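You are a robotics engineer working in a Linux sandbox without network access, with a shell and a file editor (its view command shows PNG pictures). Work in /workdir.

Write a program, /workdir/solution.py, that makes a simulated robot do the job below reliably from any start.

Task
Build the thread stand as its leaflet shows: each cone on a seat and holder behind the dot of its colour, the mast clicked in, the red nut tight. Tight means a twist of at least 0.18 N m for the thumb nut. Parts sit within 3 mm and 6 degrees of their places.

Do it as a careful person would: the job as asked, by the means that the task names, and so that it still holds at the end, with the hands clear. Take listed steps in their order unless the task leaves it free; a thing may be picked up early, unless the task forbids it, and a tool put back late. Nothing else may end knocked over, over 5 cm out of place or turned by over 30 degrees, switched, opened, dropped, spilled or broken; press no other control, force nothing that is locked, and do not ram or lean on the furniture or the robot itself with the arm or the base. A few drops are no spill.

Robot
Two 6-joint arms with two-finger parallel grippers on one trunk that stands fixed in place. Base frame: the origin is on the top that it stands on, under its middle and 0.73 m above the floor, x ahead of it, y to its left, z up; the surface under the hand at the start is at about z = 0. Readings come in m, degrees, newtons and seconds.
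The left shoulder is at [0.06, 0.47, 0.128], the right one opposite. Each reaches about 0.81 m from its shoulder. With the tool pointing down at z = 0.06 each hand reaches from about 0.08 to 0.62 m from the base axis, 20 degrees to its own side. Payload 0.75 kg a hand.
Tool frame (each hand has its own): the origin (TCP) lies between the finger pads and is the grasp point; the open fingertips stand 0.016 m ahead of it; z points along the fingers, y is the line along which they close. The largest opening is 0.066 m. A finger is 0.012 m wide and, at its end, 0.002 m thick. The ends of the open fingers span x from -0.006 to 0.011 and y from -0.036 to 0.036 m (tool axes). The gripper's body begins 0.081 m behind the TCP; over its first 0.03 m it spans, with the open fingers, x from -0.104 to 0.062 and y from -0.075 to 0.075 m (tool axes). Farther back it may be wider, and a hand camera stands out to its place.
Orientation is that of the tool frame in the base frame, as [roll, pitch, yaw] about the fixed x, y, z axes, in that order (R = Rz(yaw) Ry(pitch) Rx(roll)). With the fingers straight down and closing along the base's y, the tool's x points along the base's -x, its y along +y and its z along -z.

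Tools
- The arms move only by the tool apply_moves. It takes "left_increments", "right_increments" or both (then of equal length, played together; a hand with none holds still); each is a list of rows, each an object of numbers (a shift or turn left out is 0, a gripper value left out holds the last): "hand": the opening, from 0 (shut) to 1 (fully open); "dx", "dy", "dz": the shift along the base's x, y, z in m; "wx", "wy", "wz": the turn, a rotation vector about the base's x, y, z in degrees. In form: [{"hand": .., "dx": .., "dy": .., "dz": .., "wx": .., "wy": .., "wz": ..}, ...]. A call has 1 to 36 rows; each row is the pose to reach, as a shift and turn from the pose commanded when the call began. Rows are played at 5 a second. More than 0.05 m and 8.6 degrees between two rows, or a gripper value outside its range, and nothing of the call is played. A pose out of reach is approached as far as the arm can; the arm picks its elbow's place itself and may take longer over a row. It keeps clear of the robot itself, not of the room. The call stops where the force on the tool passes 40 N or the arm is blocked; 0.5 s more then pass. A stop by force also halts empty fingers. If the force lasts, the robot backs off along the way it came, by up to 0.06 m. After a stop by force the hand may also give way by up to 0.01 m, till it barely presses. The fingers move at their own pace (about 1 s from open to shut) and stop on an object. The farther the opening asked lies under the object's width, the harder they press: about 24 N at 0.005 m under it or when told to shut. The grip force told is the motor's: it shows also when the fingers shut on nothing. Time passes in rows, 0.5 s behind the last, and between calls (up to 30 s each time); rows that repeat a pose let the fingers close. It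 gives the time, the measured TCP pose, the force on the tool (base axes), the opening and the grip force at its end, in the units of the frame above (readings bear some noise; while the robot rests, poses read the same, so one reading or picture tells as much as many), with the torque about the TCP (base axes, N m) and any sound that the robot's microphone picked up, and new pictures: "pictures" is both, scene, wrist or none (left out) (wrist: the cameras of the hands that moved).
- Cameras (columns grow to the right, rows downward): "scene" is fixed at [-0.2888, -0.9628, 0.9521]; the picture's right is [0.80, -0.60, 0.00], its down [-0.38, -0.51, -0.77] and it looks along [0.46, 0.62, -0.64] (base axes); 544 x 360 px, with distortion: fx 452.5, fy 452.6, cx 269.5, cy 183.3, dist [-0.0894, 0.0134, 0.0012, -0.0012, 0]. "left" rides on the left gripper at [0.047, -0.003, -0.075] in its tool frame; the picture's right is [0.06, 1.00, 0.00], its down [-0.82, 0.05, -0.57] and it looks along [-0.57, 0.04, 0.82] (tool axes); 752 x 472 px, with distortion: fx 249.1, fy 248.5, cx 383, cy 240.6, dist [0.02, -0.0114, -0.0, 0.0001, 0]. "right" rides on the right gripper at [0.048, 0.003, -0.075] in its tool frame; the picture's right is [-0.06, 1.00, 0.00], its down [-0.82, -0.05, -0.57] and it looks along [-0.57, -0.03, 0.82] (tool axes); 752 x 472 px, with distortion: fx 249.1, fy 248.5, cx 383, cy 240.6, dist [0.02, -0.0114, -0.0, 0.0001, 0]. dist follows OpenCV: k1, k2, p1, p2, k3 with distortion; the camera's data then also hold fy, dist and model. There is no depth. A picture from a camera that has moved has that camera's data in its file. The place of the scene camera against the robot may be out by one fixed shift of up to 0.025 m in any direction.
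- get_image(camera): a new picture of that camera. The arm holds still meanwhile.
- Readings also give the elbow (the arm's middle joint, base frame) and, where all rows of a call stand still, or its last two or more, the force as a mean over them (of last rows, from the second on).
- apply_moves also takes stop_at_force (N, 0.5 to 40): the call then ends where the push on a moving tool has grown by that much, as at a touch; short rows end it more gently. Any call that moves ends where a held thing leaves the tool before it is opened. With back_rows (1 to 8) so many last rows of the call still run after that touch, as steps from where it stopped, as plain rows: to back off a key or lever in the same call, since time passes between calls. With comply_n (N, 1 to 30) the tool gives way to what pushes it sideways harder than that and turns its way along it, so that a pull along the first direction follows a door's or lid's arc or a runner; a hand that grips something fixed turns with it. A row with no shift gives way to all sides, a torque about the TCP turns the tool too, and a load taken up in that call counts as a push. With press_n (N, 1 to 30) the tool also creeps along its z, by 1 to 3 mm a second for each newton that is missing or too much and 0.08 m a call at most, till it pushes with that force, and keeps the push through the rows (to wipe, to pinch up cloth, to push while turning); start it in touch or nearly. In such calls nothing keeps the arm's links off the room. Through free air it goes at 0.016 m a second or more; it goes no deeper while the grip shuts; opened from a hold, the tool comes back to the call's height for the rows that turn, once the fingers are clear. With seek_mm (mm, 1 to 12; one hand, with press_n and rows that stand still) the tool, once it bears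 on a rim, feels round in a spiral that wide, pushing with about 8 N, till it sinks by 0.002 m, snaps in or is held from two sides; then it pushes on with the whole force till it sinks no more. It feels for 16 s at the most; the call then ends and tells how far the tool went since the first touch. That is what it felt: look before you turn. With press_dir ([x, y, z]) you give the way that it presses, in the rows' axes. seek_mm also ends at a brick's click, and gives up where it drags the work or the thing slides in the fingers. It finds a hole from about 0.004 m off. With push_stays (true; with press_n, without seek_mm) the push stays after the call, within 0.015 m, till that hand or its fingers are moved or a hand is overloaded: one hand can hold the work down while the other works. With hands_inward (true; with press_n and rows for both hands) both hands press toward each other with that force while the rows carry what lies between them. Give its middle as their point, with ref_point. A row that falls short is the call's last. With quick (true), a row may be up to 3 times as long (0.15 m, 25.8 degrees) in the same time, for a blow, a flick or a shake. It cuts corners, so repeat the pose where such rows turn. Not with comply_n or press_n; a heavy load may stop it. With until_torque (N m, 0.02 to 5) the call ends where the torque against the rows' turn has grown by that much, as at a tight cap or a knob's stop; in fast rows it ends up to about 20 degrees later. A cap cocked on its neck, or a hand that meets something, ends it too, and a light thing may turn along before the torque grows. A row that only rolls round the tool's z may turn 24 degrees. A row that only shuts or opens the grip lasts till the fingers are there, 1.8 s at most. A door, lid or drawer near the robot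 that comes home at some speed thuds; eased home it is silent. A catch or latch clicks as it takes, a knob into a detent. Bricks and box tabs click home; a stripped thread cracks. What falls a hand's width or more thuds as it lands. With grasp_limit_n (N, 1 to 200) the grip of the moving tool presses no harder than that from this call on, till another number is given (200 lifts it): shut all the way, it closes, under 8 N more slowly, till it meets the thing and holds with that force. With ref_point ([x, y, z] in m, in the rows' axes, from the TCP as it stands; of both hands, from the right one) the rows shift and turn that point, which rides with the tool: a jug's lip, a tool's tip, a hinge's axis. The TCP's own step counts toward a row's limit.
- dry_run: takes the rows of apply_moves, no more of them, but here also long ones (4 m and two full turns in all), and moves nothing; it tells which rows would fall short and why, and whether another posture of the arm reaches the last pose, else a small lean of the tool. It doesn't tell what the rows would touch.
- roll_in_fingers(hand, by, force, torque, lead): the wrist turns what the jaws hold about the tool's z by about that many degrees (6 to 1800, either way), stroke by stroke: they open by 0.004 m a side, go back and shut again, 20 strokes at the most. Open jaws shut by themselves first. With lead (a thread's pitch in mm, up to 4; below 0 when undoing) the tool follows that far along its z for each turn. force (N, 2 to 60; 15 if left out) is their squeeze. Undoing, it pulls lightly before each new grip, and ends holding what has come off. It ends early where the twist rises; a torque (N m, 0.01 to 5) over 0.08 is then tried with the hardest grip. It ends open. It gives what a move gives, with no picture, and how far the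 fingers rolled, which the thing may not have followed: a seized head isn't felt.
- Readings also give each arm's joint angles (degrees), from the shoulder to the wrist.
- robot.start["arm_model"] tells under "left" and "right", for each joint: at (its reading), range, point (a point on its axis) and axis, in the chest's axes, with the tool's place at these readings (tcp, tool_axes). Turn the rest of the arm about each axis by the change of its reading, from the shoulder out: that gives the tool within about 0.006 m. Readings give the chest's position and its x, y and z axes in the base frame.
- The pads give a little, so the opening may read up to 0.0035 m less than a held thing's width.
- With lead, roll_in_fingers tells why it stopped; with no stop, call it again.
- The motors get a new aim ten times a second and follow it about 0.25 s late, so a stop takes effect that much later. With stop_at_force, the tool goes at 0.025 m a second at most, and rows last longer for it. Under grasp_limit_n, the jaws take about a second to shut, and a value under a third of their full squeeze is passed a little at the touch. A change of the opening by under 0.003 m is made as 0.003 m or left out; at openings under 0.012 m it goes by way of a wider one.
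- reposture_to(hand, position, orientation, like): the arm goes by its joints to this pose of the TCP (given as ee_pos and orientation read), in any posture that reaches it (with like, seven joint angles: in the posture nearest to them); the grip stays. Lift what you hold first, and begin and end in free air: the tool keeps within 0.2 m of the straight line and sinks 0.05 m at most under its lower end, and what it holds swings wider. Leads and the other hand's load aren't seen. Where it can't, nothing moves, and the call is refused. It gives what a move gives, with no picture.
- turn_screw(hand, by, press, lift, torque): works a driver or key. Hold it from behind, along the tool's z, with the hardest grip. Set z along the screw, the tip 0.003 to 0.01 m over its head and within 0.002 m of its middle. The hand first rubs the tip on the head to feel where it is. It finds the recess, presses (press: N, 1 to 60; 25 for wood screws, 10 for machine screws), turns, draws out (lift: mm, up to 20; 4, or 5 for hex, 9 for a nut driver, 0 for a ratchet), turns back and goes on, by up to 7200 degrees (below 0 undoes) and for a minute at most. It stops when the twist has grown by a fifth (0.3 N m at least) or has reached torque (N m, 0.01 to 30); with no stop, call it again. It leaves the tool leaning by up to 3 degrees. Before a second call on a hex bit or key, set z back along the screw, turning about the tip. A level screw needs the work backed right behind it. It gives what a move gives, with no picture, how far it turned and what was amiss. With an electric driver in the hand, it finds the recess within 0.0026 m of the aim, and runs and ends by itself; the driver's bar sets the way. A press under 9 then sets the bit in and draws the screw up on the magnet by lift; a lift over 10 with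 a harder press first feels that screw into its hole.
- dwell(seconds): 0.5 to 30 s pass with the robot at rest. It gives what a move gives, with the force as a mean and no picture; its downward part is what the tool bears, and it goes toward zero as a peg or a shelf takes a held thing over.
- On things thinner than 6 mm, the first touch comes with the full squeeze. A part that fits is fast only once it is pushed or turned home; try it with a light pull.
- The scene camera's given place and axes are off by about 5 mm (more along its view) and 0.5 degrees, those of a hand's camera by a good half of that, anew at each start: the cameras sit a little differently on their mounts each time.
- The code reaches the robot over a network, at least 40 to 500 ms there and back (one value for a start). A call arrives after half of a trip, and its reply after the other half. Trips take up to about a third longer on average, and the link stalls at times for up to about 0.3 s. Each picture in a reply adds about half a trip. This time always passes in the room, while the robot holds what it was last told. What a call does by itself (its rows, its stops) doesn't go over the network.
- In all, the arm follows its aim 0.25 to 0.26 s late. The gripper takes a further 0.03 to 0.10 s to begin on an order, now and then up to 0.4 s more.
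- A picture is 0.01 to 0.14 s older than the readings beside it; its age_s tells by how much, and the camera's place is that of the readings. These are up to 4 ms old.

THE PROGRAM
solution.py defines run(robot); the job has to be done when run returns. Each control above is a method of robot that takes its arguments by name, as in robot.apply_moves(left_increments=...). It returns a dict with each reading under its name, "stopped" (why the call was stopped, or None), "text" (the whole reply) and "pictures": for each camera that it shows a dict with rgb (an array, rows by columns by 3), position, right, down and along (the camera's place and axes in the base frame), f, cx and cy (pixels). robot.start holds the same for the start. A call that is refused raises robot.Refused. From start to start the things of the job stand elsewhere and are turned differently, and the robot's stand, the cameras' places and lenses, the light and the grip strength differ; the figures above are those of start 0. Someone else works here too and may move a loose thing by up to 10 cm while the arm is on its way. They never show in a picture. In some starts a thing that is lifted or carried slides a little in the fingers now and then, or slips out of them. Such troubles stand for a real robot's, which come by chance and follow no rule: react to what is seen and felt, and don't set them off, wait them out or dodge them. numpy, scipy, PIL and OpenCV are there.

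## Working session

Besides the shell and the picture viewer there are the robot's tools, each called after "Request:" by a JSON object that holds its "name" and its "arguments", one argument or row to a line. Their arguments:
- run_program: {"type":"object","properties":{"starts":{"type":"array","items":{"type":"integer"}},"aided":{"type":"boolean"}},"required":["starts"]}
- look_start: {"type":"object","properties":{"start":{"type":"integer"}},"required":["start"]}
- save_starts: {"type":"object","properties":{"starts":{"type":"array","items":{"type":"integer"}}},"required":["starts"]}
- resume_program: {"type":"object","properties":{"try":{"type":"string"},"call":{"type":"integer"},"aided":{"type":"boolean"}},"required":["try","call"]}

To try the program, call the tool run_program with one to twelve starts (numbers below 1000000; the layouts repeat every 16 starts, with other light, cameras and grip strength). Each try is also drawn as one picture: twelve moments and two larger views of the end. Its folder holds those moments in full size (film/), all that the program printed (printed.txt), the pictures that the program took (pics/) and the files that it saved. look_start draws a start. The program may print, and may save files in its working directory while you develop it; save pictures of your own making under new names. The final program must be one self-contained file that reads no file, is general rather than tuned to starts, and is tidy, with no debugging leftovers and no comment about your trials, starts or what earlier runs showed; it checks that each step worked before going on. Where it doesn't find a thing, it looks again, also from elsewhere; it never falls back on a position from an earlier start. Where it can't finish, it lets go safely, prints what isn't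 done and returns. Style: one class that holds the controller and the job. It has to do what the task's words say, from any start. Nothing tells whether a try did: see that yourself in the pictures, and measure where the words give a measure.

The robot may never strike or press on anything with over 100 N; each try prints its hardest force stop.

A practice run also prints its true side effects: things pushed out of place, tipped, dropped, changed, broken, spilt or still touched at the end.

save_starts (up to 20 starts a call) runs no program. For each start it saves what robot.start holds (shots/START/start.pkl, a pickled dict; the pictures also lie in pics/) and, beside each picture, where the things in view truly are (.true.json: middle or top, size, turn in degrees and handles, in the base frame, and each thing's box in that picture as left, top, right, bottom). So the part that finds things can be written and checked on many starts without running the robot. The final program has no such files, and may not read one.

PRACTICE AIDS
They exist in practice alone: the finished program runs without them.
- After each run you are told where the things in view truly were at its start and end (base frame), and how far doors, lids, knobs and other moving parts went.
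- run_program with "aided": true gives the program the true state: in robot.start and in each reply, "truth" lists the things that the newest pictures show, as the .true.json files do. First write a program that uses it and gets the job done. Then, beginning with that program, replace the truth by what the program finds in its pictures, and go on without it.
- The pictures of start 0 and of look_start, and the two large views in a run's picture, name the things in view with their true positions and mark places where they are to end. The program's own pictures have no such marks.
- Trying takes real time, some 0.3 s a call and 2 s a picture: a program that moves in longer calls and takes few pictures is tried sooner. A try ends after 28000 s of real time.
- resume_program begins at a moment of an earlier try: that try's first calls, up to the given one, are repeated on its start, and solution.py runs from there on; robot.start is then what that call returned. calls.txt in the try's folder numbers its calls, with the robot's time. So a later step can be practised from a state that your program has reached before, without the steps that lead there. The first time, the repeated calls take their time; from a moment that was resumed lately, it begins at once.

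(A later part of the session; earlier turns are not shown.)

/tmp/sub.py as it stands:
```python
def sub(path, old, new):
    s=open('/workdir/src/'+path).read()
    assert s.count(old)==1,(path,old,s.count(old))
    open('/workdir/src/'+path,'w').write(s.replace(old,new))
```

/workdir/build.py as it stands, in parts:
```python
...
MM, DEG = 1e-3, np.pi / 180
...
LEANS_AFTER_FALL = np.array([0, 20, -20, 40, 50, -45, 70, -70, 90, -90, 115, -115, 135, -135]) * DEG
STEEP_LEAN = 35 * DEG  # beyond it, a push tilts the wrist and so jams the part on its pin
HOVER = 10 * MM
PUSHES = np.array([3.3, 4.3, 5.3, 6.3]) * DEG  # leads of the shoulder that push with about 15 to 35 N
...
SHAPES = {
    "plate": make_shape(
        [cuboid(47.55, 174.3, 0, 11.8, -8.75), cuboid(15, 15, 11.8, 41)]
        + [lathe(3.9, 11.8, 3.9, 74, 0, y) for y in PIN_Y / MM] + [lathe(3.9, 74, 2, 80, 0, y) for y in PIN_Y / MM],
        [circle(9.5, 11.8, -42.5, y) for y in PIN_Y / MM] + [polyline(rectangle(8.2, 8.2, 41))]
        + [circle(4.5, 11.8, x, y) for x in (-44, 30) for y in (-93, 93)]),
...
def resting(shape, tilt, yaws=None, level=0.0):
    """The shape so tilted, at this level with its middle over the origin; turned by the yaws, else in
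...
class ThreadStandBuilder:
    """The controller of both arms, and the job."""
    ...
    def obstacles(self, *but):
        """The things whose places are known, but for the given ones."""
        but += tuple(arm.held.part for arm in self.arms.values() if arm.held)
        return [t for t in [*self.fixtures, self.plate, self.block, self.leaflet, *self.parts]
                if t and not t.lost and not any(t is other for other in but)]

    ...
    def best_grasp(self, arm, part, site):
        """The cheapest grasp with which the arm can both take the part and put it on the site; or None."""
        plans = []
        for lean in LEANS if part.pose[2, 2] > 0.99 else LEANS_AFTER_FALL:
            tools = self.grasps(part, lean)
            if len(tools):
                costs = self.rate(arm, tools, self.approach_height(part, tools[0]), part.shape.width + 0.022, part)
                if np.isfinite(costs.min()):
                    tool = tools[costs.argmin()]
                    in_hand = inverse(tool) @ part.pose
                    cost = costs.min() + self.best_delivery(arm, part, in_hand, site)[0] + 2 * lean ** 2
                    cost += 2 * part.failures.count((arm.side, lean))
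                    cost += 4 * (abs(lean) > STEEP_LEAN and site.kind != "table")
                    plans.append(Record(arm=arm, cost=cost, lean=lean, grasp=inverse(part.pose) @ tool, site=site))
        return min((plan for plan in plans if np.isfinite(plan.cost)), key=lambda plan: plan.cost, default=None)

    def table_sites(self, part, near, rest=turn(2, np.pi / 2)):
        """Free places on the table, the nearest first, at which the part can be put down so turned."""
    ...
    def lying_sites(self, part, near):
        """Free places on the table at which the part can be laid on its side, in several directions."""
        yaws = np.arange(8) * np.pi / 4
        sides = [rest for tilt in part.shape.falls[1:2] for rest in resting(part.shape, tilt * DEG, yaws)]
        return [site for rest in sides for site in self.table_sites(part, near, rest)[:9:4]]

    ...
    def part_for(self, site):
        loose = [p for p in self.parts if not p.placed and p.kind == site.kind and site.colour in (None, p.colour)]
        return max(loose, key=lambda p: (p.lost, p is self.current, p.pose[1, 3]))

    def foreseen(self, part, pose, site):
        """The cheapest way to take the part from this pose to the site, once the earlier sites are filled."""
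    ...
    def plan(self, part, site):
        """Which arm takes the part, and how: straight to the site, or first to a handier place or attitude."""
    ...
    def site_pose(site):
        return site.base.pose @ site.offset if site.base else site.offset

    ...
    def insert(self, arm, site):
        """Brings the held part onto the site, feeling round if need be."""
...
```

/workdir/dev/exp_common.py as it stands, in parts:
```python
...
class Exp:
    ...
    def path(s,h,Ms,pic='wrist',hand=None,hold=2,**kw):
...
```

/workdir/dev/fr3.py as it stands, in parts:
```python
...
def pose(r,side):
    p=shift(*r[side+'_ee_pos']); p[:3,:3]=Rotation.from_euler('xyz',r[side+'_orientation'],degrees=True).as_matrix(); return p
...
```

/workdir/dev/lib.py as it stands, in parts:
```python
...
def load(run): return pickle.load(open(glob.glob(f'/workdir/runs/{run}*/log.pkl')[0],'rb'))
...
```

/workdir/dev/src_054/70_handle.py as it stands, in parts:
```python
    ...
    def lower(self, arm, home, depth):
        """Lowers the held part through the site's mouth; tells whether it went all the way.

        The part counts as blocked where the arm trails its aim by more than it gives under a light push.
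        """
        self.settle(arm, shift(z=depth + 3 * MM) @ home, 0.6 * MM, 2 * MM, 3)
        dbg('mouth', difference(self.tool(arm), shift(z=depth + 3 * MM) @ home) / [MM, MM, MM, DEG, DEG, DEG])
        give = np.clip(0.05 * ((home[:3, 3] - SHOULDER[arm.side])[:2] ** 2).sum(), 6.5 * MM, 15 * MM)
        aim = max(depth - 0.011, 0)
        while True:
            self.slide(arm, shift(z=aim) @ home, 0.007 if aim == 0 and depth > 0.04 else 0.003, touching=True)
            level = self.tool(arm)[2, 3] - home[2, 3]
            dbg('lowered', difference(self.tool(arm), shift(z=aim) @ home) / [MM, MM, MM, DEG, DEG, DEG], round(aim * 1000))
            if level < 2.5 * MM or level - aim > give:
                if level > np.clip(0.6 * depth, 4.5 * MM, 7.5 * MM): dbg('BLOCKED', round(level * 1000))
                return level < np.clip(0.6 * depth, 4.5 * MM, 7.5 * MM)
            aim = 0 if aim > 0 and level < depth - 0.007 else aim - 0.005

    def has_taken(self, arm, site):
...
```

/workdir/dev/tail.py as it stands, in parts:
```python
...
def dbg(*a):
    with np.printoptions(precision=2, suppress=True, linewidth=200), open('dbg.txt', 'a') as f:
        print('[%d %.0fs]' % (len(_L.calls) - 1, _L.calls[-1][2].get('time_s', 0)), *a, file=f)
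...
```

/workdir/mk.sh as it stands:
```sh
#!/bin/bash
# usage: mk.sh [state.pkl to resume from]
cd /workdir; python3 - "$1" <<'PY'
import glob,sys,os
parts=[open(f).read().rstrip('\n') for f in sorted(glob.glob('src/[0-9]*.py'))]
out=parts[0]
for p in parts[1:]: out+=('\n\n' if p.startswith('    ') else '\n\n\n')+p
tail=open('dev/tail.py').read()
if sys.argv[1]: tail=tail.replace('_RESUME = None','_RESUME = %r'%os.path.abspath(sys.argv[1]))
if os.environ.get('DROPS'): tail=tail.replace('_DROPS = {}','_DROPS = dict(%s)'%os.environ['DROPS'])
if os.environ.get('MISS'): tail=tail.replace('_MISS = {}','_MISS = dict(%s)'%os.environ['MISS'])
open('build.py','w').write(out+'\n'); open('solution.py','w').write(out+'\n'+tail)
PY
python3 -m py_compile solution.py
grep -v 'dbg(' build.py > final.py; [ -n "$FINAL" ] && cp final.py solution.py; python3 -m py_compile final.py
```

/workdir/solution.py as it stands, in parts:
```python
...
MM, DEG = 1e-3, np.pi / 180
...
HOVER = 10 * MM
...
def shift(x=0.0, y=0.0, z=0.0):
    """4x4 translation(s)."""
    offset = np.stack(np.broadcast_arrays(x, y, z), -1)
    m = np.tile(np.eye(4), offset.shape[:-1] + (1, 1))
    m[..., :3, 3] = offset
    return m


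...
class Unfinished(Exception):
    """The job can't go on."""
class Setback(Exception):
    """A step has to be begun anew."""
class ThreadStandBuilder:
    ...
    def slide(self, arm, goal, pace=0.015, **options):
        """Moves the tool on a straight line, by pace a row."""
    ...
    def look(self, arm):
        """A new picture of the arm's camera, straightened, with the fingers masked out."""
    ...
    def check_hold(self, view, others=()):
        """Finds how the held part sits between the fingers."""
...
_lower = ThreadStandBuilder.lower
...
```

```bash
cd /workdir && cp dev/src_054/70_handle.py src/70_handle.py && python3 - <<'EOF'
exec(open('/tmp/sub.py').read())
sub('70_handle.py','''            aim = 0 if aim > 0 and level < depth - 0.007 else aim - 0.005
''','''            aim = 0 if aim > 0 and level < max(aim + 0.004, depth - 0.018) else aim - 0.005
''')
sub('00_head.py','''STEEP_LEAN = 35 * DEG  # beyond it, a push tilts the wrist and so jams the part on its pin
''','''STEEP_LEAN, STEEP_FOR_SEAT = 35 * DEG, 25 * DEG  # beyond it, a push tilts the wrist and jams the part on its pin
''')
sub('60_plan.py','''        plans = []
        for lean in''','''        plans, steep = [], STEEP_FOR_SEAT if part.kind == "seat" else STEEP_LEAN
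        for lean in''')
sub('60_plan.py','''abs(lean) > STEEP_LEAN and''','''abs(lean) > steep and''')
sub('60_plan.py','''        """Free places on the table at which the part can be laid on its side, in several directions."""
        yaws = np.arange(8) * np.pi / 4
        sides = [rest for tilt in part.shape.falls[1:2] for rest in resting(part.shape, tilt * DEG, yaws)]
        return [site for rest in sides for site in self.table_sites(part, near, rest)[:9:4]]''',
'''        """Free places on the table at which the part can be laid on its side or, if it is flat, on its rim."""
        tilt, = part.shape.falls[1:2] or part.shape.askew[2:3]
        sides = resting(part.shape, tilt * DEG, np.arange(8) * np.pi / 4)
        return [site for rest in sides for site in self.table_sites(part, near, rest)[:9:4]]''')
EOF
./mk.sh; cat > /tmp/pl.py <<'EOF'
import sys,glob,pickle,time
sys.path.insert(0,'/workdir')
import build as B
from build import *
B.dbg=lambda *a:None
for d in sorted(glob.glob('/workdir/runs/05[34]_start*')):
    for l in open(d+'/dbg.txt'):
        w=l.split()
        if len(w)>3 and w[2]=='PLAN' and w[3]=='seat' and w[-3]=='30' and w[-1]=='seat':
            b=ThreadStandBuilder.__new__(ThreadStandBuilder); b.__dict__.update(pickle.load(open(f'{d}/state_{w[0][1:]}.pkl','rb')))
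            for x in b.obstacles(): x.shape=SHAPES[x.kind]
            site=next(s for s in b.sites if s.part is None); part=b.part_for(site); b.current=part; t=time.time()
            p=b.plan(part,site); o=b.foreseen(part,b.site_pose(p.site),site) if p.site is not site else None
            print(d[-3:],'pin',site.rank,np.round(part.pose[:2,3]*1000),w[-4],w[-2],'->',p.arm.side,round(p.lean/DEG),round(p.cost,1),p.site.kind,o and (np.round(b.site_pose(p.site)[:2,3]*1000),o.arm.side,round(o.lean/DEG),round(o.cost,1)),'%.1fs'%(time.time()-t))
EOF
python3 /tmp/pl.py
```

```text
240 pin 2 [318. 120.] right 9.34 -> left 0 3.6 table (array([178.,  48.]), 'right', 10, np.float64(3.8)) 2.8s
242 pin 1 [583. 199.] left 5.31 -> left 20 3.6 table (array([157., -87.]), 'right', 0, np.float64(3.6)) 2.5s
242 pin 2 [341. 104.] right 4.95 -> right 20 5.0 seat None 0.1s
242 pin 3 [430.  99.] right 8.33 -> left 0 3.4 table (array([215.,  94.]), 'right', 10, np.float64(3.7)) 2.4s
244 pin 3 [322. 148.] right 6.05 -> left 0 3.4 table (array([270.,  57.]), 'right', 10, np.float64(3.6)) 2.5s
245 pin 2 [391.  66.] right 7.6 -> left 0 3.4 table (array([154.,  82.]), 'right', 10, np.float64(3.7)) 2.4s
248 pin 0 [484. 143.] left 4.84 -> left 30 8.8 seat None 3.9s
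248 pin 1 [376.  95.] right 5.9 -> right 20 6.9 seat None 2.0s
249 pin 1 [517. 207.] left 4.77 -> left 30 8.8 seat None 3.5s
249 pin 3 [415.  91.] right 7.74 -> left 10 3.7 table (array([250., -70.]), 'right', 0, np.float64(3.6)) 2.2s
250 pin 3 [351. 152.] right 7.95 -> left 10 3.7 table (array([149., -99.]), 'right', 0, np.float64(3.5)) 2.5s
251 pin 2 [371. 163.] left 7.38 -> left 10 3.8 table (array([179., -62.]), 'right', -12, np.float64(4.3)) 2.1s
252 pin 1 [358. 205.] left 4.97 -> left 30 9.0 seat None 1.8s
252 pin 2 [409.  94.] right 6.87 -> left 10 4.0 table (array([207., -93.]), 'right', 0, np.float64(3.8)) 2.4s
253 pin 2 [387. 108.] right 8.34 -> left 30 4.5 table (array([ 180., -189.]), 'right', 0, np.float64(3.8)) 2.3s
254 pin 3 [332. 113.] right 5.46 -> right 20 7.4 seat None 2.4s
255 pin 2 [500.  54.] right 6.19 -> left 20 3.6 table (array([253.,  80.]), 'right', 10, np.float64(4.0)) 1.9s
```

```bash
cd /workdir && sed -i 's/cost += 4 \* (abs(lean) > steep/cost += 5 * (abs(lean) > steep/' src/60_plan.py && ./mk.sh && python3 /tmp/pl.py | grep "^24[89]\|^252\|^254" && ./mk.sh runs/054_start252/state_47.pkl && cat >> solution.py <<'EOF'
_ts = ThreadStandBuilder.table_sites; _best = ThreadStandBuilder.best_grasp; _once = [1]
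STEEP_FOR_SEAT = 35 * DEG
def _lo2(s, arm, home, depth):
    if depth > 0 and _once[0] in (1, 2, 3):
        _once[0] += 1; x, y = home[:2, 1]; home = shift(2.2 * MM * y, -2.2 * MM * x) @ home; dbg('MISS', 2.2)
        if _once[0] == 4: _lower(s, arm, home, depth); s.slide(arm, shift(z=depth + HOVER) @ home, 0.008); s.check_hold(s.look(arm)); raise Setback('forced')
    return _lower(s, arm, home, depth)
ThreadStandBuilder.lower = _lo2
_sa = ThreadStandBuilder.set_aside
def _sa2(s, arm):
    s.table_sites = lambda part, near, *rest: _ts(s, part, near, *rest) if rest else []
    _once[0] = 9
    try: return _sa(s, arm)
    finally: del s.table_sites
ThreadStandBuilder.set_aside = _sa2
_wa = ThreadStandBuilder.work_at
def _wa2(s, site, early=False):
    if site.rank > 1: raise Unfinished('test over')
    return _wa(s, site, early)
ThreadStandBuilder.work_at = _wa2
EOF
```

```text
248 pin 0 [484. 143.] left 4.84 -> left 0 3.4 table (array([150., -52.]), 'right', 0, np.float64(3.5)) 4.1s
248 pin 1 [376.  95.] right 5.9 -> right 20 6.9 seat None 2.2s
249 pin 1 [517. 207.] left 4.77 -> left 0 3.2 table (array([150.,  50.]), 'right', 0, np.float64(3.7)) 3.9s
249 pin 3 [415.  91.] right 7.74 -> left 10 3.7 table (array([250., -70.]), 'right', 0, np.float64(3.6)) 2.1s
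252 pin 1 [358. 205.] left 4.97 -> left 10 3.6 table (array([208., -93.]), 'right', 0, np.float64(3.8)) 2.1s
252 pin 2 [409.  94.] right 6.87 -> left 10 4.0 table (array([207., -93.]), 'right', 0, np.float64(3.8)) 2.3s
254 pin 3 [332. 113.] right 5.46 -> right 20 7.4 seat None 2.4s
```

Request:
{"name": "resume_program", "arguments": {
  "try": "054_start252",
  "call": 47
}}

```text
start 252: the program ran to its end; ended at 317 s after 112 calls; force stops 1, the hardest at 40 N; side effects: none; picture: runs/058_start252/film.png
truly, at the start (base frame, m): cone seat middle [0.335, 0.091, 0.006], turned -82.0 degrees; cone holder middle [0.173, 0.131, 0.021], turned 112.0 degrees; overlock thread cone middle [0.343, -0.494, 0.054], turned -94.0 degrees; cone seat middle [0.363, 0.204, 0.006], turned -87.0 degrees; cone holder middle [0.302, -0.004, 0.021], turned -121.0 degrees; overlock thread cone middle [0.573, -0.433, 0.054], turned -93.0 degrees; cone seat middle [0.411, 0.097, 0.006], turned -85.0 degrees; cone holder middle [0.288, -0.084, 0.021], turned -89.0 degrees; overlock thread cone middle [0.376, -0.361, 0.054], turned -88.0 degrees; cone seat middle [0.464, 0.226, 0.006], turned 26.0 degrees; cone holder middle [0.242, -0.02, 0.021], turned -89.0 degrees; overlock thread cone middle [0.471, -0.397, 0.054], turned -96.0 degrees; thread guide bar middle [0.148, -0.088, 0.006], turned 73.0 degrees; brass collar middle [0.481, -0.193, 0.005], turned 79.0 degrees; square mast middle [0.245, -0.326, 0.111], turned -114.0 degrees; thumb nut middle [0.303, -0.187, 0.008], turned 7.0 degrees
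truly, at the end (base frame, m): 
Starting the step anew: forced.
Starting the step anew: the seat does not sit in its place.
Not finished: test over. Not in place: seat, seat, holder, holder, holder, holder, yellow cone, green cone, purple cone, pink cone, mast, bar, collar, nut.
real 245 cpu 12
```

```bash
cd /workdir && python3 dev/summ.py 058; grep "lowered\|placed\|PLAN\|SETB" runs/058*/dbg.txt | cut -c1-90
```

```text
058_start252 seL30 <13 MISS 2.2> <20 blocked 61> <23 hand 0.37 [0 0 0 0 0 0]> <23 MISS 2.2> <29 blocked 14> <30 the force on the tool passed its limit at > nr nr nr nr <32 hand 0.34 [ -2   1  -4   0 -14   0]> <34 hand 0.25 [  0  -1  -3   0 -17   0]> <36 hand 0.32 [  4   0   1   0 -14   0]> <38 hand 0.28 [ -4   0  -1   0 -13   0]> <39 MISS 2.2> <48 blocked 52> <50 hand 0.32 [-2  0 -1  0  0  0]> <50 SB forced> <52 hand 0.27 [-1 -1 -1  0  0  0]> <54 hand 0.34 [ 2  1 -7  0 -1  0]> <56 hand 0.24 [-1 -1  0  0  0  0]> <63 placed 0.28 [-3 -1  3  0  0 -1]> <65 placed 0.13 [2 1 3 0 0 0]> <67 placed 0.17 [1 0 2 0 0 0]> <67 SB the seat does not sit in its place> <70 again 0.35 [ 14.24 9.66 -18.28]> <72 F 0.97 [ 251 -153   26   90]> se-45>t <74 again 0.17 [ 45.39 7.68 -26.63]> se UNFINISHED test over 

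[0 103s] PLAN seat [358.42 204.6 ] left 30 4.97 seat
[17 133s] lowered [ 2.24 -2.53  8.98 -0.84 -0.82 -0.03] 57
[18 135s] lowered [ 3.57 -2.7  11.88 -1.06 -1.02  0.09] 52
[19 138s] lowered [ 4.43 -3.24 14.6  -1.62 -1.29  0.23] 47
[20 140s] lowered [ 4.97 -3.7  18.71 -1.87 -1.62  0.01] 42
[27 150s] lowered [ 2.2  -1.87  3.56 -0.43 -0.61 -0.05] 57
[28 153s] lowered [ 5.63 -5.75 14.32 -1.84 -1.42 -0.08] 0
[29 155s] lowered [ 5.79 -5.78 19.27 -2.46 -1.63 -0.1 ] -5
[43 178s] lowered [ 3.35  0.08  7.63 -0.48 -0.56  0.14] 57
[44 180s] lowered [ 3.1  -1.08  9.36 -0.83 -0.63 -0.02] 52
[45 182s] lowered [ 3.35 -1.84 11.98 -1.11 -0.77 -0.15] 47
[46 185s] lowered [ 3.18 -2.36  9.75 -0.8  -0.5  -0.04] 42
[47 187s] lowered [ 2.92 -2.8  14.49 -1.25 -0.77 -0.26] 37
[48 189s] lowered [ 2.55 -2.95 19.4  -1.55 -1.03 -0.23] 32
[50 192s] SETBACK forced
[60 210s] lowered [ 1.12  0.09 -0.62 -0.14 -0.03  0.23] 0
[63 215s] placed 0.28 [-3.24 -0.52  3.39  0.01 -0.   -0.52]
[65 222s] placed 0.13 [ 1.72  0.68  2.79 -0.   -0.    0.23]
[67 226s] placed 0.17 [ 0.96 -0.48  1.81 -0.   -0.    0.21]
[67 226s] SETBACK the seat does not sit in its place
[72 238s] PLAN seat [ 257.02 -151.05] right -45 4.03 table
[87 271s] lowered [ 0.16  0.43  0.77 -0.13 -0.17  0.25] 0
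[90 275s] placed 0.94 [-0.32  0.59  1.39  0.    0.02 -0.  ]
[90 275s] PLAN seat [ 187.61 -212.68] right 0 3.62 seat
[107 305s] lowered [ 0.76 -0.4   1.11  0.35  0.12  0.06] 57
[108 308s] lowered [ 0.72 -0.74 -0.28  0.34  0.01  0.01] 0
[111 312s] placed 0.86 [ 0.04 -0.95  0.13  0.   -0.    0.  ]
```

```bash
cd /workdir && ls && cat mk.sh && wc -l src/* && diff -r src dev/src_054
```

```text
__pycache__
build.py
dev
final.py
layout.py
mk.sh
pics
runs
shots
show_true.py
solution.py
src
start0
#!/bin/bash
# usage: mk.sh [state.pkl to resume from]
cd /workdir; python3 - "$1" <<'PY'
import glob,sys,os
parts=[open(f).read().rstrip('\n') for f in sorted(glob.glob('src/[0-9]*.py'))]
out=parts[0]
for p in parts[1:]: out+=('\n\n' if p.startswith('    ') else '\n\n\n')+p
tail=open('dev/tail.py').read()
if sys.argv[1]: tail=tail.replace('_RESUME = None','_RESUME = %r'%os.path.abspath(sys.argv[1]))
if os.environ.get('DROPS'): tail=tail.replace('_DROPS = {}','_DROPS = dict(%s)'%os.environ['DROPS'])
if os.environ.get('MISS'): tail=tail.replace('_MISS = {}','_MISS = dict(%s)'%os.environ['MISS'])
open('build.py','w').write(out+'\n'); open('solution.py','w').write(out+'\n'+tail)
PY
python3 -m py_compile solution.py
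grep -v 'dbg(' build.py > final.py; [ -n "$FINAL" ] && cp final.py solution.py; python3 -m py_compile final.py
   73 src/00_head.py
  103 src/10_geo.py
  202 src/20_shapes.py
  221 src/30_vision.py
  284 src/40_arm.py
  147 src/50_see.py
  176 src/55_find.py
  134 src/60_plan.py
  402 src/70_handle.py
 1742 total
diff -r src/00_head.py dev/src_054/00_head.py
35c35
< STEEP_LEAN, STEEP_FOR_SEAT = 35 * DEG, 25 * DEG  # beyond it, a push tilts the wrist and jams the part on its pin
---
> STEEP_LEAN = 35 * DEG  # beyond it, a push tilts the wrist and so jams the part on its pin
diff -r src/60_plan.py dev/src_054/60_plan.py
52c52
<         plans, steep = [], STEEP_FOR_SEAT if part.kind == "seat" else STEEP_LEAN
---
>         plans = []
62c62
<                     cost += 5 * (abs(lean) > steep and site.kind != "table")
---
>                     cost += 4 * (abs(lean) > STEEP_LEAN and site.kind != "table")
78,80c78,80
<         """Free places on the table at which the part can be laid on its side or, if it is flat, on its rim."""
<         tilt, = part.shape.falls[1:2] or part.shape.askew[2:3]
<         sides = resting(part.shape, tilt * DEG, np.arange(8) * np.pi / 4)
---
>         """Free places on the table at which the part can be laid on its side, in several directions."""
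>         yaws = np.arange(8) * np.pi / 4
>         sides = [rest for tilt in part.shape.falls[1:2] for rest in resting(part.shape, tilt * DEG, yaws)]
diff -r src/70_handle.py dev/src_054/70_handle.py
168c168
<             aim = 0 if aim > 0 and level < max(aim + 0.004, depth - 0.018) else aim - 0.005
---
>             aim = 0 if aim > 0 and level < depth - 0.007 else aim - 0.005
```

```bash
cd /workdir && cat src/00_head.py src/10_geo.py src/20_shapes.py
```

```text
"""Builds the thread stand with two arms and their hand cameras.

The parts are found by fitting their known outlines to the pictures.  The screwed-down base
plate serves as a gauge, against which each arm's readings are calibrated.
"""
import itertools
from types import SimpleNamespace as Record

import cv2
import numpy as np
from scipy.optimize import least_squares
from scipy.sparse.csgraph import dijkstra
from scipy.spatial import ConvexHull
from scipy.spatial.transform import Rotation

MM, DEG = 1e-3, np.pi / 180

# The arm.  Joints: waist, shoulder, elbow, roll, pitch, spin.
SHOULDER = {"left": np.array([0.06, 0.47, 0.128]), "right": np.array([0.06, -0.47, 0.128])}
UPPER_ARM, FOREARM, HAND_LENGTH = 0.30584, 0.30, 0.1997
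JOINT_AXES = (2, 1, 1, 0, 1, 0)
JOINT_LOW = np.array([-150, -150, 20, -120, 18, -162]) * DEG
JOINT_HIGH = np.array([150, -14, 155, 120, 120, 162]) * DEG
LINK_WEIGHTS = ((1, (0.15, 0, 0), 7.8), (2, (0.15, 0, 0), 7.8), (6, (0, 0, -0.12), 6.9))
FRICTION_LEAD = np.array([0.14, 0.42, 0.42, 0.1, 0.16, 0.14]) * DEG
LEAD_PER_LOAD = np.array([0, 0.12, 0, 0, 0, 0]) * DEG
SAG_PER_LOAD = np.array([0, 0.21, 0.1, 0.7, 0.7, 0]) * DEG
SHOULDER_GUARD = 0.082  # the robot keeps the gripper's body this far from its own shoulder
TOUCH = 14  # N upward: more than the joints' friction makes the force read in free air
FULL_OPENING = 0.066
PAD = np.array([2.5, 0, 9.0]) * MM
PARKED = {"left": (0.22, 0.33, 0.30), "right": (0.27, -0.45, 0.30)}
LEANS = np.array([0, 10, 20, 30, 40, -12]) * DEG
LEANS_AFTER_FALL = np.array([0, 20, -20, 40, 50, -45, 70, -70, 90, -90, 115, -115, 135, -135]) * DEG
STEEP_LEAN, STEEP_FOR_SEAT = 35 * DEG, 25 * DEG  # beyond it, a push tilts the wrist and jams the part on its pin
HOVER = 10 * MM
PUSHES = np.array([3.3, 4.3, 5.3, 6.3]) * DEG  # leads of the shoulder that push with about 15 to 35 N
NUDGES = ((0, 0), (0, 0), (2, 0), (-2, 0), (0, 2), (0, -2), (4, 0), (-4, 0), (6.5, 0), (-6.5, 0))  # mm

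# One finger in mm: along the tool's x, outward from its pad, along the tool's z.
FINGER_HULLS = (
    ((9, 0, 17), (-1, 0, 17), (9, 2, 17), (-1, 2, 17), (-21, 4, -40), (-20, 4, -58), (20, 29, -41),
     (4, 28, -72), (18, 2, -35)),
    ((25, 23, -42), (25, 36.5, -43), (23, 29, -51), (14, 31, -69), (-9, 29, -71), (-21, 7, -64),
     (20, 3.5, -40)))
FINGER_EDGE = ((13.87, 15.1, -11.63), (8.86, 0.31, 16.82), (-1.02, -0.12, 15.66), (-21, 5.38, -39.78))

# The stand, in its plate's frame: x ahead, y along the pins, z up from the table.
PLATE_TOP, PIN_TOP, SOCKET_TOP = 11.8 * MM, 80 * MM, 41 * MM
PIN_Y = np.array([134.3, 52.1, -52.1, -134.3]) * MM
DOT_X, DOT_RADIUS = -42.5 * MM, 9.5 * MM
MAST_FOOT = 10.5 * MM  # above the table, while the mast waits in its wooden block
PITCH, THREAD_LENGTH = 1.25 * MM, 7 * MM
TIGHT = 0.32  # N m, well above the 0.18 asked for
CONE_COLOURS = ("yellow", "green", "purple", "pink")
KIT = (*(("cone", colour, 1) for colour in CONE_COLOURS), ("seat", "black", 4), ("holder", "white", 4),
       ("nut", "red", 1), ("collar", "brass", 1), ("bar", "grey", 1), ("mast in block", "wood", 1))

# Ranges of log(R/G), log(B/G) and G, with the table's wood as the white reference.
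WOOD, OVEREXPOSED = np.array([200.0, 148.0, 85.0]), 250
COLOURS = {
    "yellow": ((0.1, 0.55), (-9, -0.8), (50, 999)),
    "green": ((-9, -0.2), (-9, 0.1), (25, 999)),
    "purple": ((0.15, 9), (0.15, 9), (0, 999)),
    "pink": ((0.3, 0.95), (-0.15, 0.15), (45, 999)),
    "red": ((0.62, 9), (-0.5, 0.0), (0, 999)),
    "brass": ((0.15, 0.7), (-9, -0.7), (0, 999)),
    "black": ((-0.2, 0.25), (-0.38, 0.2), (0, 115)),
    "grey": ((-0.15, 0.2), (-0.33, 0.15), (70, 230)),
    "white": ((-0.15, 0.2), (-0.38, 0.15), (100, 999)),
    "steel": ((-0.2, 0.2), (-0.4, 0.25), (35, 999)),
    "wood": ((0.16, 0.6), (-0.95, -0.33), (30, 999)),
}
# ---------------------------------------------------------------- geometry

def turn(axis, angle):
    """4x4 rotation(s) about the axis 0, 1 or 2."""
    angle = np.asarray(angle, float)
    m = np.zeros(angle.shape + (4, 4))
    i, j = (axis + 1) % 3, (axis + 2) % 3
    m[..., axis, axis] = m[..., 3, 3] = 1
    m[..., i, i] = m[..., j, j] = np.cos(angle)
    m[..., j, i] = np.sin(angle)
    m[..., i, j] = -m[..., j, i]
    return m


def shift(x=0.0, y=0.0, z=0.0):
    """4x4 translation(s)."""
    offset = np.stack(np.broadcast_arrays(x, y, z), -1)
    m = np.tile(np.eye(4), offset.shape[:-1] + (1, 1))
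    m[..., :3, 3] = offset
    return m


def inverse(m):
    return np.linalg.inv(m)


def apply(m, points):
    return points @ np.swapaxes(m[..., :3, :3], -1, -2) + (m[..., None, :3, 3] if m.ndim > 2 else m[:3, 3])


def from_twist(twist):
    m = shift(*twist[:3])
    m[:3, :3] = Rotation.from_rotvec(twist[3:]).as_matrix()
    return m


def to_twist(m):
    return np.r_[m[:3, 3], Rotation.from_matrix(m[:3, :3]).as_rotvec()]


def difference(a, b):
    """Shift and rotation vector, in the outer axes, that lead from pose b to pose a."""
    return np.r_[a[:3, 3] - b[:3, 3], Rotation.from_matrix(a[:3, :3] @ b[:3, :3].T).as_rotvec()]


def moved(m, step):
    """The pose m shifted and turned about its own origin by a step in the outer axes."""
    return shift(*m[:3, 3]) @ from_twist(step) @ shift(*-m[:3, 3]) @ m


def yaw_of(m):
    return np.arctan2(m[1, 0], m[0, 0])


def pointing(yaw, lean):
    """Tool orientation: fingers down, then swung by lean toward the heading yaw."""
    return turn(2, yaw) @ turn(1, np.pi - np.asarray(lean))


# ---------------------------------------------------------------- arm kinematics

def link_frames(side, q):
    """Frames of the six joints and of the tool, shape (..., 7, 4, 4)."""
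    frame, frames = shift(*SHOULDER[side]), []
    for j, (axis, length) in enumerate(zip(JOINT_AXES, (0, 0, UPPER_ARM, FOREARM, 0, 0))):
        frame = frame @ shift(length) @ turn(axis, q[..., j])
        frames.append(frame)
    frames.append(frame @ shift(HAND_LENGTH) @ turn(1, np.pi / 2))
    return np.stack(frames, -3)


def forward(side, q):
    return link_frames(side, q)[..., 6, :, :]


def joints_for(side, tool):
    """Elbow-up joint angles for the tool pose(s); the elbow is straight for those out of reach."""
    wrist = tool[..., :3, 3] - HAND_LENGTH * tool[..., :3, 2] - SHOULDER[side]
    cosine = np.clip(((wrist ** 2).sum(-1) - UPPER_ARM ** 2 - FOREARM ** 2) / (2 * UPPER_ARM * FOREARM), -1, 1)
    elbow = np.arccos(cosine)
    waist = np.arctan2(wrist[..., 1], wrist[..., 0])
    shoulder = (-np.arctan2(wrist[..., 2], np.hypot(wrist[..., 0], wrist[..., 1]))
                - np.arctan2(FOREARM * np.sin(elbow), UPPER_ARM + FOREARM * cosine))
    w = turn(1, -shoulder - elbow) @ turn(2, -waist) @ tool @ turn(1, -np.pi / 2)
    return np.stack([waist, shoulder, elbow, np.arctan2(w[..., 1, 0], -w[..., 2, 0]),
                     np.arccos(np.clip(w[..., 0, 0], -1, 1)), np.arctan2(w[..., 0, 1], w[..., 0, 2])], -1)


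def gravity_load(q):
    """Rough torque (N m) that the arm's own weight puts on each joint."""
    frames = link_frames("left", q)
    load = np.zeros(q.shape)
    for link, place, weight in LINK_WEIGHTS:
        point = frames[..., link, :3, :] @ np.r_[place, 1]
        for j in range(1, min(link, 4) + 1):
            lever, axis = point - frames[..., j, :3, 3], frames[..., j, :3, JOINT_AXES[j]]
            load[..., j] += weight * (axis[..., 1] * lever[..., 0] - axis[..., 0] * lever[..., 1])
    return load


def friction(q):
    """How far each joint's aim has to lead it before it moves."""
    return FRICTION_LEAD + LEAD_PER_LOAD * np.abs(gravity_load(q))
# ---------------------------------------------------------------- shapes (given in mm)

SAMPLE_UNITS = np.array([MM, MM, MM, 1, 1, 1])


def circle(radius, z, x=0.0, y=0.0):
    """Samples of a level circle, each a point and its tangent."""
    count = int(np.clip(1.5 * radius, 10, 36))
    a = (np.arange(count) + 0.5) * 2 * np.pi / count
    return np.c_[x + radius * np.cos(a), y + radius * np.sin(a), z + 0 * a, -np.sin(a), np.cos(a), 0 * a]


def polyline(corners, spacing=5.0):
    samples = []
    for a, b in zip(np.array(corners[:-1], float), np.array(corners[1:], float)):
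        length = np.linalg.norm(b - a)
        t = np.linspace(0, 1, int(np.clip(length / spacing, 3, 24)) + 2)[1:-1, None]
        samples.append(np.c_[a + t * (b - a), 0 * t + (b - a) / length])
    return np.vstack(samples)


def rectangle(half_x, half_y, z, x=0.0, y=0.0):
    return [(x + a * half_x, y + b * half_y, z) for a, b in ((1, 1), (-1, 1), (-1, -1), (1, -1), (1, 1))]


def lathe(r0, z0, r1, z1, x=0.0, y=0.0, rounded=False):
    """A truncated cone about an upright axis; rounded rims show only against the background."""
    a = np.arange(16) * np.pi / 8
    corners = np.vstack([np.c_[x + r * np.cos(a), y + r * np.sin(a), z + 0 * a] for r, z in ((r0, z0), (r1, z1))])
    rims = [circle(r0, z0, x, y), circle(r1, z1, x, y)]
    return Record(corners=corners, flanks=[(r0, z0, r1, z1, x, y)], edges=[] if rounded else rims,
                  brows=rims if rounded else [])


def cuboid(half_x, half_y, z0, z1, x=0.0, y=0.0):
    low, high = rectangle(half_x, half_y, z0, x, y), rectangle(half_x, half_y, z1, x, y)
    posts = [polyline(pair) for pair in zip(low[1:], high[1:])]
    return Record(corners=np.array(low[1:] + high[1:], float), flanks=[], brows=[],
                  edges=[polyline(low), polyline(high)] + posts)


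def surface_points(corners, spacing):
    """Points spread over the convex hull of the corners."""
    corners = np.array(corners, float)
    weights = np.array([(a, b, 24 - a - b) for a in range(25) for b in range(25 - a)]) / 24
    points = np.vstack([corners] + [weights @ corners[face] for face in ConvexHull(corners).simplices])
    return points[np.unique(np.round(points / spacing), axis=0, return_index=True)[1]]


def make_shape(solids, marks=(), **facts):
    """A union of convex solids with marks on it; the first solid bears the thing's colour."""
    corners = [s.corners * MM for s in solids]
    middle = corners[0].mean(0)
    levels = np.linspace(-0.8, 0.8, 5)[:, None, None]
    along = np.eye(3)[np.ptp(corners[0], axis=0).argmax()]
    spokes = (corners[0] - middle)[::max(1, len(corners[0]) // 8)]
    probes = middle + 0.6 * spokes * (1 - along) + levels * along * np.abs(spokes @ along)[:, None]
    if solids[0].flanks and along[2] == 0:
        probes = middle + 0.7 * (corners[0] - middle)[16:]
    return Record(
        corners=corners, middle=middle, probes=probes.reshape(-1, 3),
        reach=max(np.linalg.norm(c - middle, axis=1).max() for c in corners),
        height=max(c[:, 2].max() for c in corners),
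        planes=[np.unique(ConvexHull(c).equations.round(7), axis=0) for c in corners],
        edges=np.vstack([e for s in solids for e in s.edges] + list(marks)) * SAMPLE_UNITS,
        brows=np.vstack([np.zeros((0, 6))] + [e for s in solids for e in s.brows]) * SAMPLE_UNITS,
        flanks=[f for s in solids for f in s.flanks],
        skin=np.vstack([surface_points(s.corners, 9) for s in solids]) * MM, **facts)


def bore(radius, *heights):
    return [circle(radius, z) for z in heights]


def leaflet_solid():
    face = [(0, 212, 0), (0, -212, 0), (140, -212, 264), (140, 212, 264)]
    return Record(corners=np.array(face + [(195, 212, 0), (195, -212, 0)], float),
                  edges=[polyline(face + face[:1])], flanks=[], brows=[])


def mast_solids(z):
    return [cuboid(8, 8, z, z + 164.5), cuboid(5.35, 5.35, z + 164.5, z + 175.5), lathe(4, z + 175.5, 4, z + 199),
            lathe(4, z + 199, 3.1, z + 201)]


# turns: the shape's symmetry (0: round); grip: the height at which it is taken; falls and askew: the
# tilts in degrees at which it may lie after a fall, flat or propped on something.
BLOCK_SOLIDS = [cuboid(28.2, 28.2, 0, 9), cuboid(18, 18, 9, 39.4)]
SHAPES = {
    "plate": make_shape(
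        [cuboid(47.55, 174.3, 0, 11.8, -8.75), cuboid(15, 15, 11.8, 41)]
        + [lathe(3.9, 11.8, 3.9, 74, 0, y) for y in PIN_Y / MM] + [lathe(3.9, 74, 2, 80, 0, y) for y in PIN_Y / MM],
        [circle(9.5, 11.8, -42.5, y) for y in PIN_Y / MM] + [polyline(rectangle(8.2, 8.2, 41))]
        + [circle(4.5, 11.8, x, y) for x in (-44, 30) for y in (-93, 93)]),
    "leaflet": make_shape([leaflet_solid()]),
    "block": make_shape(BLOCK_SOLIDS, [polyline(rectangle(10, 10, 39.4))], turns=4),
    "mast in block": make_shape(BLOCK_SOLIDS + mast_solids(MAST_FOOT / MM), turns=4),
    "seat": make_shape([lathe(27.6, 0.8, 27.7, 11, rounded=True)], bore(4.3, 0, 11),
                       turns=0, grip=10.5 * MM, width=55.4 * MM, falls=(0,), askew=(12, 25, 40, 60, 80)),
    "holder": make_shape([lathe(17.4, 0.8, 14.7, 34.4, rounded=True), lathe(14.7, 34.4, 11.3, 41, rounded=True)],
                         bore(4.3, 0, 41) + bore(11.3, 41),
                         turns=0, grip=27 * MM, width=30 * MM, falls=(0, 94.6, 180), askew=(20, 45, 70, 115)),
    "cone": make_shape([lathe(27.7, 9.6, 21.4, 94, rounded=True), lathe(11, 98, 11, 108),
                        lathe(24, 0, 27.7, 9.6, rounded=True)], bore(8.7, 108),
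                       turns=0, grip=76 * MM, width=46.5 * MM, falls=(0, 94.3), askew=(12, 25, 45, 65, 80, 108)),
    "mast": make_shape(mast_solids(0),
                       turns=4, grip=144 * MM, width=16 * MM, falls=(0, 90), askew=(7, 65, 80, 100, 115)),
    "bar": make_shape([cuboid(148, 11, 0, 12)],
                      [circle(r, z, x) for r in (2.7, 5) for z in (0, 12) for x in PIN_Y / MM]
                      + [polyline(rectangle(5.6, 5.6, z)) for z in (0, 12)],
                      turns=2, grip=10.5 * MM, width=22 * MM, falls=(0,), askew=(5, 13, 24)),
    "collar": make_shape([lathe(10.9, 0.6, 10.9, 9.4)], bore(4.35, 0.6, 9.4),
                         turns=0, grip=10 * MM, width=21.2 * MM, falls=(0, 90), askew=(30, 60)),
    "nut": make_shape([lathe(15.6, 3.6, 15.6, 16), lathe(8, 0, 8, 3.6)], bore(4.15, 0, 16),
                      turns=0, grip=12 * MM, width=31 * MM, falls=(0, 90), askew=(20, 40, 65)),
    "arm base": make_shape([lathe(105, 0, 100, 30), lathe(80, 30, 75, 85), lathe(60, 85, 60, 160)]),
    "other kits": make_shape([cuboid(220, 200, 0, 110, 80, 660), cuboid(110, 200, 0, 280, 200, 690),
                              cuboid(220, 200, 0, 110, 80, -690), cuboid(110, 200, 0, 280, 200, -720)]),
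    "camera pole": make_shape([lathe(55, 0, 55, 30), lathe(35, 30, 35, 700)]),
}
FINGER_POINTS = np.vstack([surface_points(hull, 8) for hull in FINGER_HULLS]) * MM

# Balls (link, centre, radius) that enclose the arm and the gripper's body.
BALLS = ([(1, (x, 0, 0.06 * x / 0.3 - 0.01), 0.042) for x in np.linspace(0.14, 0.3, 4)]
         + [(2, (x, 0, 0), 0.04) for x in np.linspace(0, 0.3, 7)]
         + [(6, (0, 0, z), 0.04) for z in (-0.17, -0.135)]
         + [(6, (x, y, -0.103), 0.023) for x in (-0.02, 0.015) for y in (-0.055, -0.02, 0.02, 0.055)]
         + [(6, (x, y, z), 0.024) for x, z in ((-0.052, -0.115), (-0.084, -0.106), (0.044, -0.098))
            for y in (-0.012, 0.012)])


def both_fingers(points, opening):
    """Points of one finger, placed on both in the tool's frame."""
    points = points + [0, opening / 2, 0]
    return np.vstack([points, points * [1, -1, 1]])


def finger_outline(opening):
    edges = polyline(FINGER_EDGE, 1.5) * SAMPLE_UNITS + [0, opening / 2, 0, 0, 0, 0]
    return Record(edges=np.vstack([edges, edges * [1, -1, 1, 1, -1, 1]]), brows=np.zeros((0, 6)), flanks=[], planes=[])


def outline(shape, eye):
    """The samples of a shape's edges and silhouette that the eye sees, all in the shape's frame."""
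    behind = shape.brows[:, :3] + 0.1 * (shape.brows[:, :3] - eye)
    samples = [shape.edges, shape.brows[~hidden(shape, eye, behind)]]
    for r0, z0, r1, z1, x, y in shape.flanks:
        dx, dy, dz = eye / MM - (x, y, z0)
        spread = np.arccos(np.clip((r0 + (r1 - r0) * dz / (z1 - z0)) / (np.hypot(dx, dy) + 1e-9), -1, 1))
        for a in np.arctan2(dy, dx) + np.array([spread, -spread]) if 0 < spread < np.pi else ():
            ends = [(x + r * np.cos(a), y + r * np.sin(a), z) for r, z in ((r0, z0), (r1, z1))]
            samples.append(polyline(ends, 4) * SAMPLE_UNITS)
    samples = np.vstack(samples)
    return samples[~hidden(shape, eye, samples[:, :3])]


def hidden(shape, eye, points):
    """Which points the shape hides from the eye; all in the shape's frame."""
    result = np.zeros(len(points), bool)
    for planes in shape.planes:
        room, rate = -planes[:, 3] - 0.2 * MM - planes[:, :3] @ eye, (points - eye) @ planes[:, :3].T
        t = room / np.where(rate == 0, 1e-12, rate)
        result |= np.where(rate < 0, t, 0).max(1) < np.where(rate >= 0, t, 1).min(1).clip(max=1)
    return result


def distance_to(shape, points):
    """A lower bound of the distance from points in its frame to the shape."""
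    return np.min([(points @ p[:, :3].T + p[:, 3]).max(-1) for p in shape.planes], axis=0)


def resting(shape, tilt, yaws=None, level=0.0):
    """The shape so tilted, at this level with its middle over the origin; turned by the yaws, else in
    steps that the search can bridge."""
    tilted = turn(1, tilt)
    corners = apply(tilted, np.vstack(shape.corners))
    x, y, _ = apply(tilted, shape.middle)
    if yaws is None:
        span = 2 * np.pi / (shape.turns if tilt == 0 and shape.turns else 1)
        radius = np.abs(corners[:, :2] - (x, y)).max() * (1 if shape.turns else np.sin(tilt))
        yaws = np.linspace(0, span, int(span * radius / (6 * MM)) + 1, endpoint=False)
    return list(turn(2, yaws) @ shift(-x, -y, level - corners[:, 2].min()) @ tilted)


def thing(kind, pose, colour=None):
    return Record(kind=kind, shape=SHAPES[kind], pose=pose, colour=colour, placed=False, lost=False, failures=[])


def middle_of(part):
    return apply(part.pose, part.shape.middle)


def squared(part):
    """The part's pose without the slight tilt or roll that a fit leaves and that it can't have at rest."""
    x, y, z = part.pose[2, :3]
    if z > np.cos(5 * DEG):
        return shift(*middle_of(part)) @ turn(2, yaw_of(part.pose)) @ shift(*-part.shape.middle)
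    return part.pose @ turn(2, np.arctan(y / x)) if abs(x) > 0.7 else part.pose


def spread_of(x, y, z, about_x, about_y, about_z):
    return np.array([x * MM, y * MM, z * MM, about_x * DEG, about_y * DEG, about_z * DEG])
```

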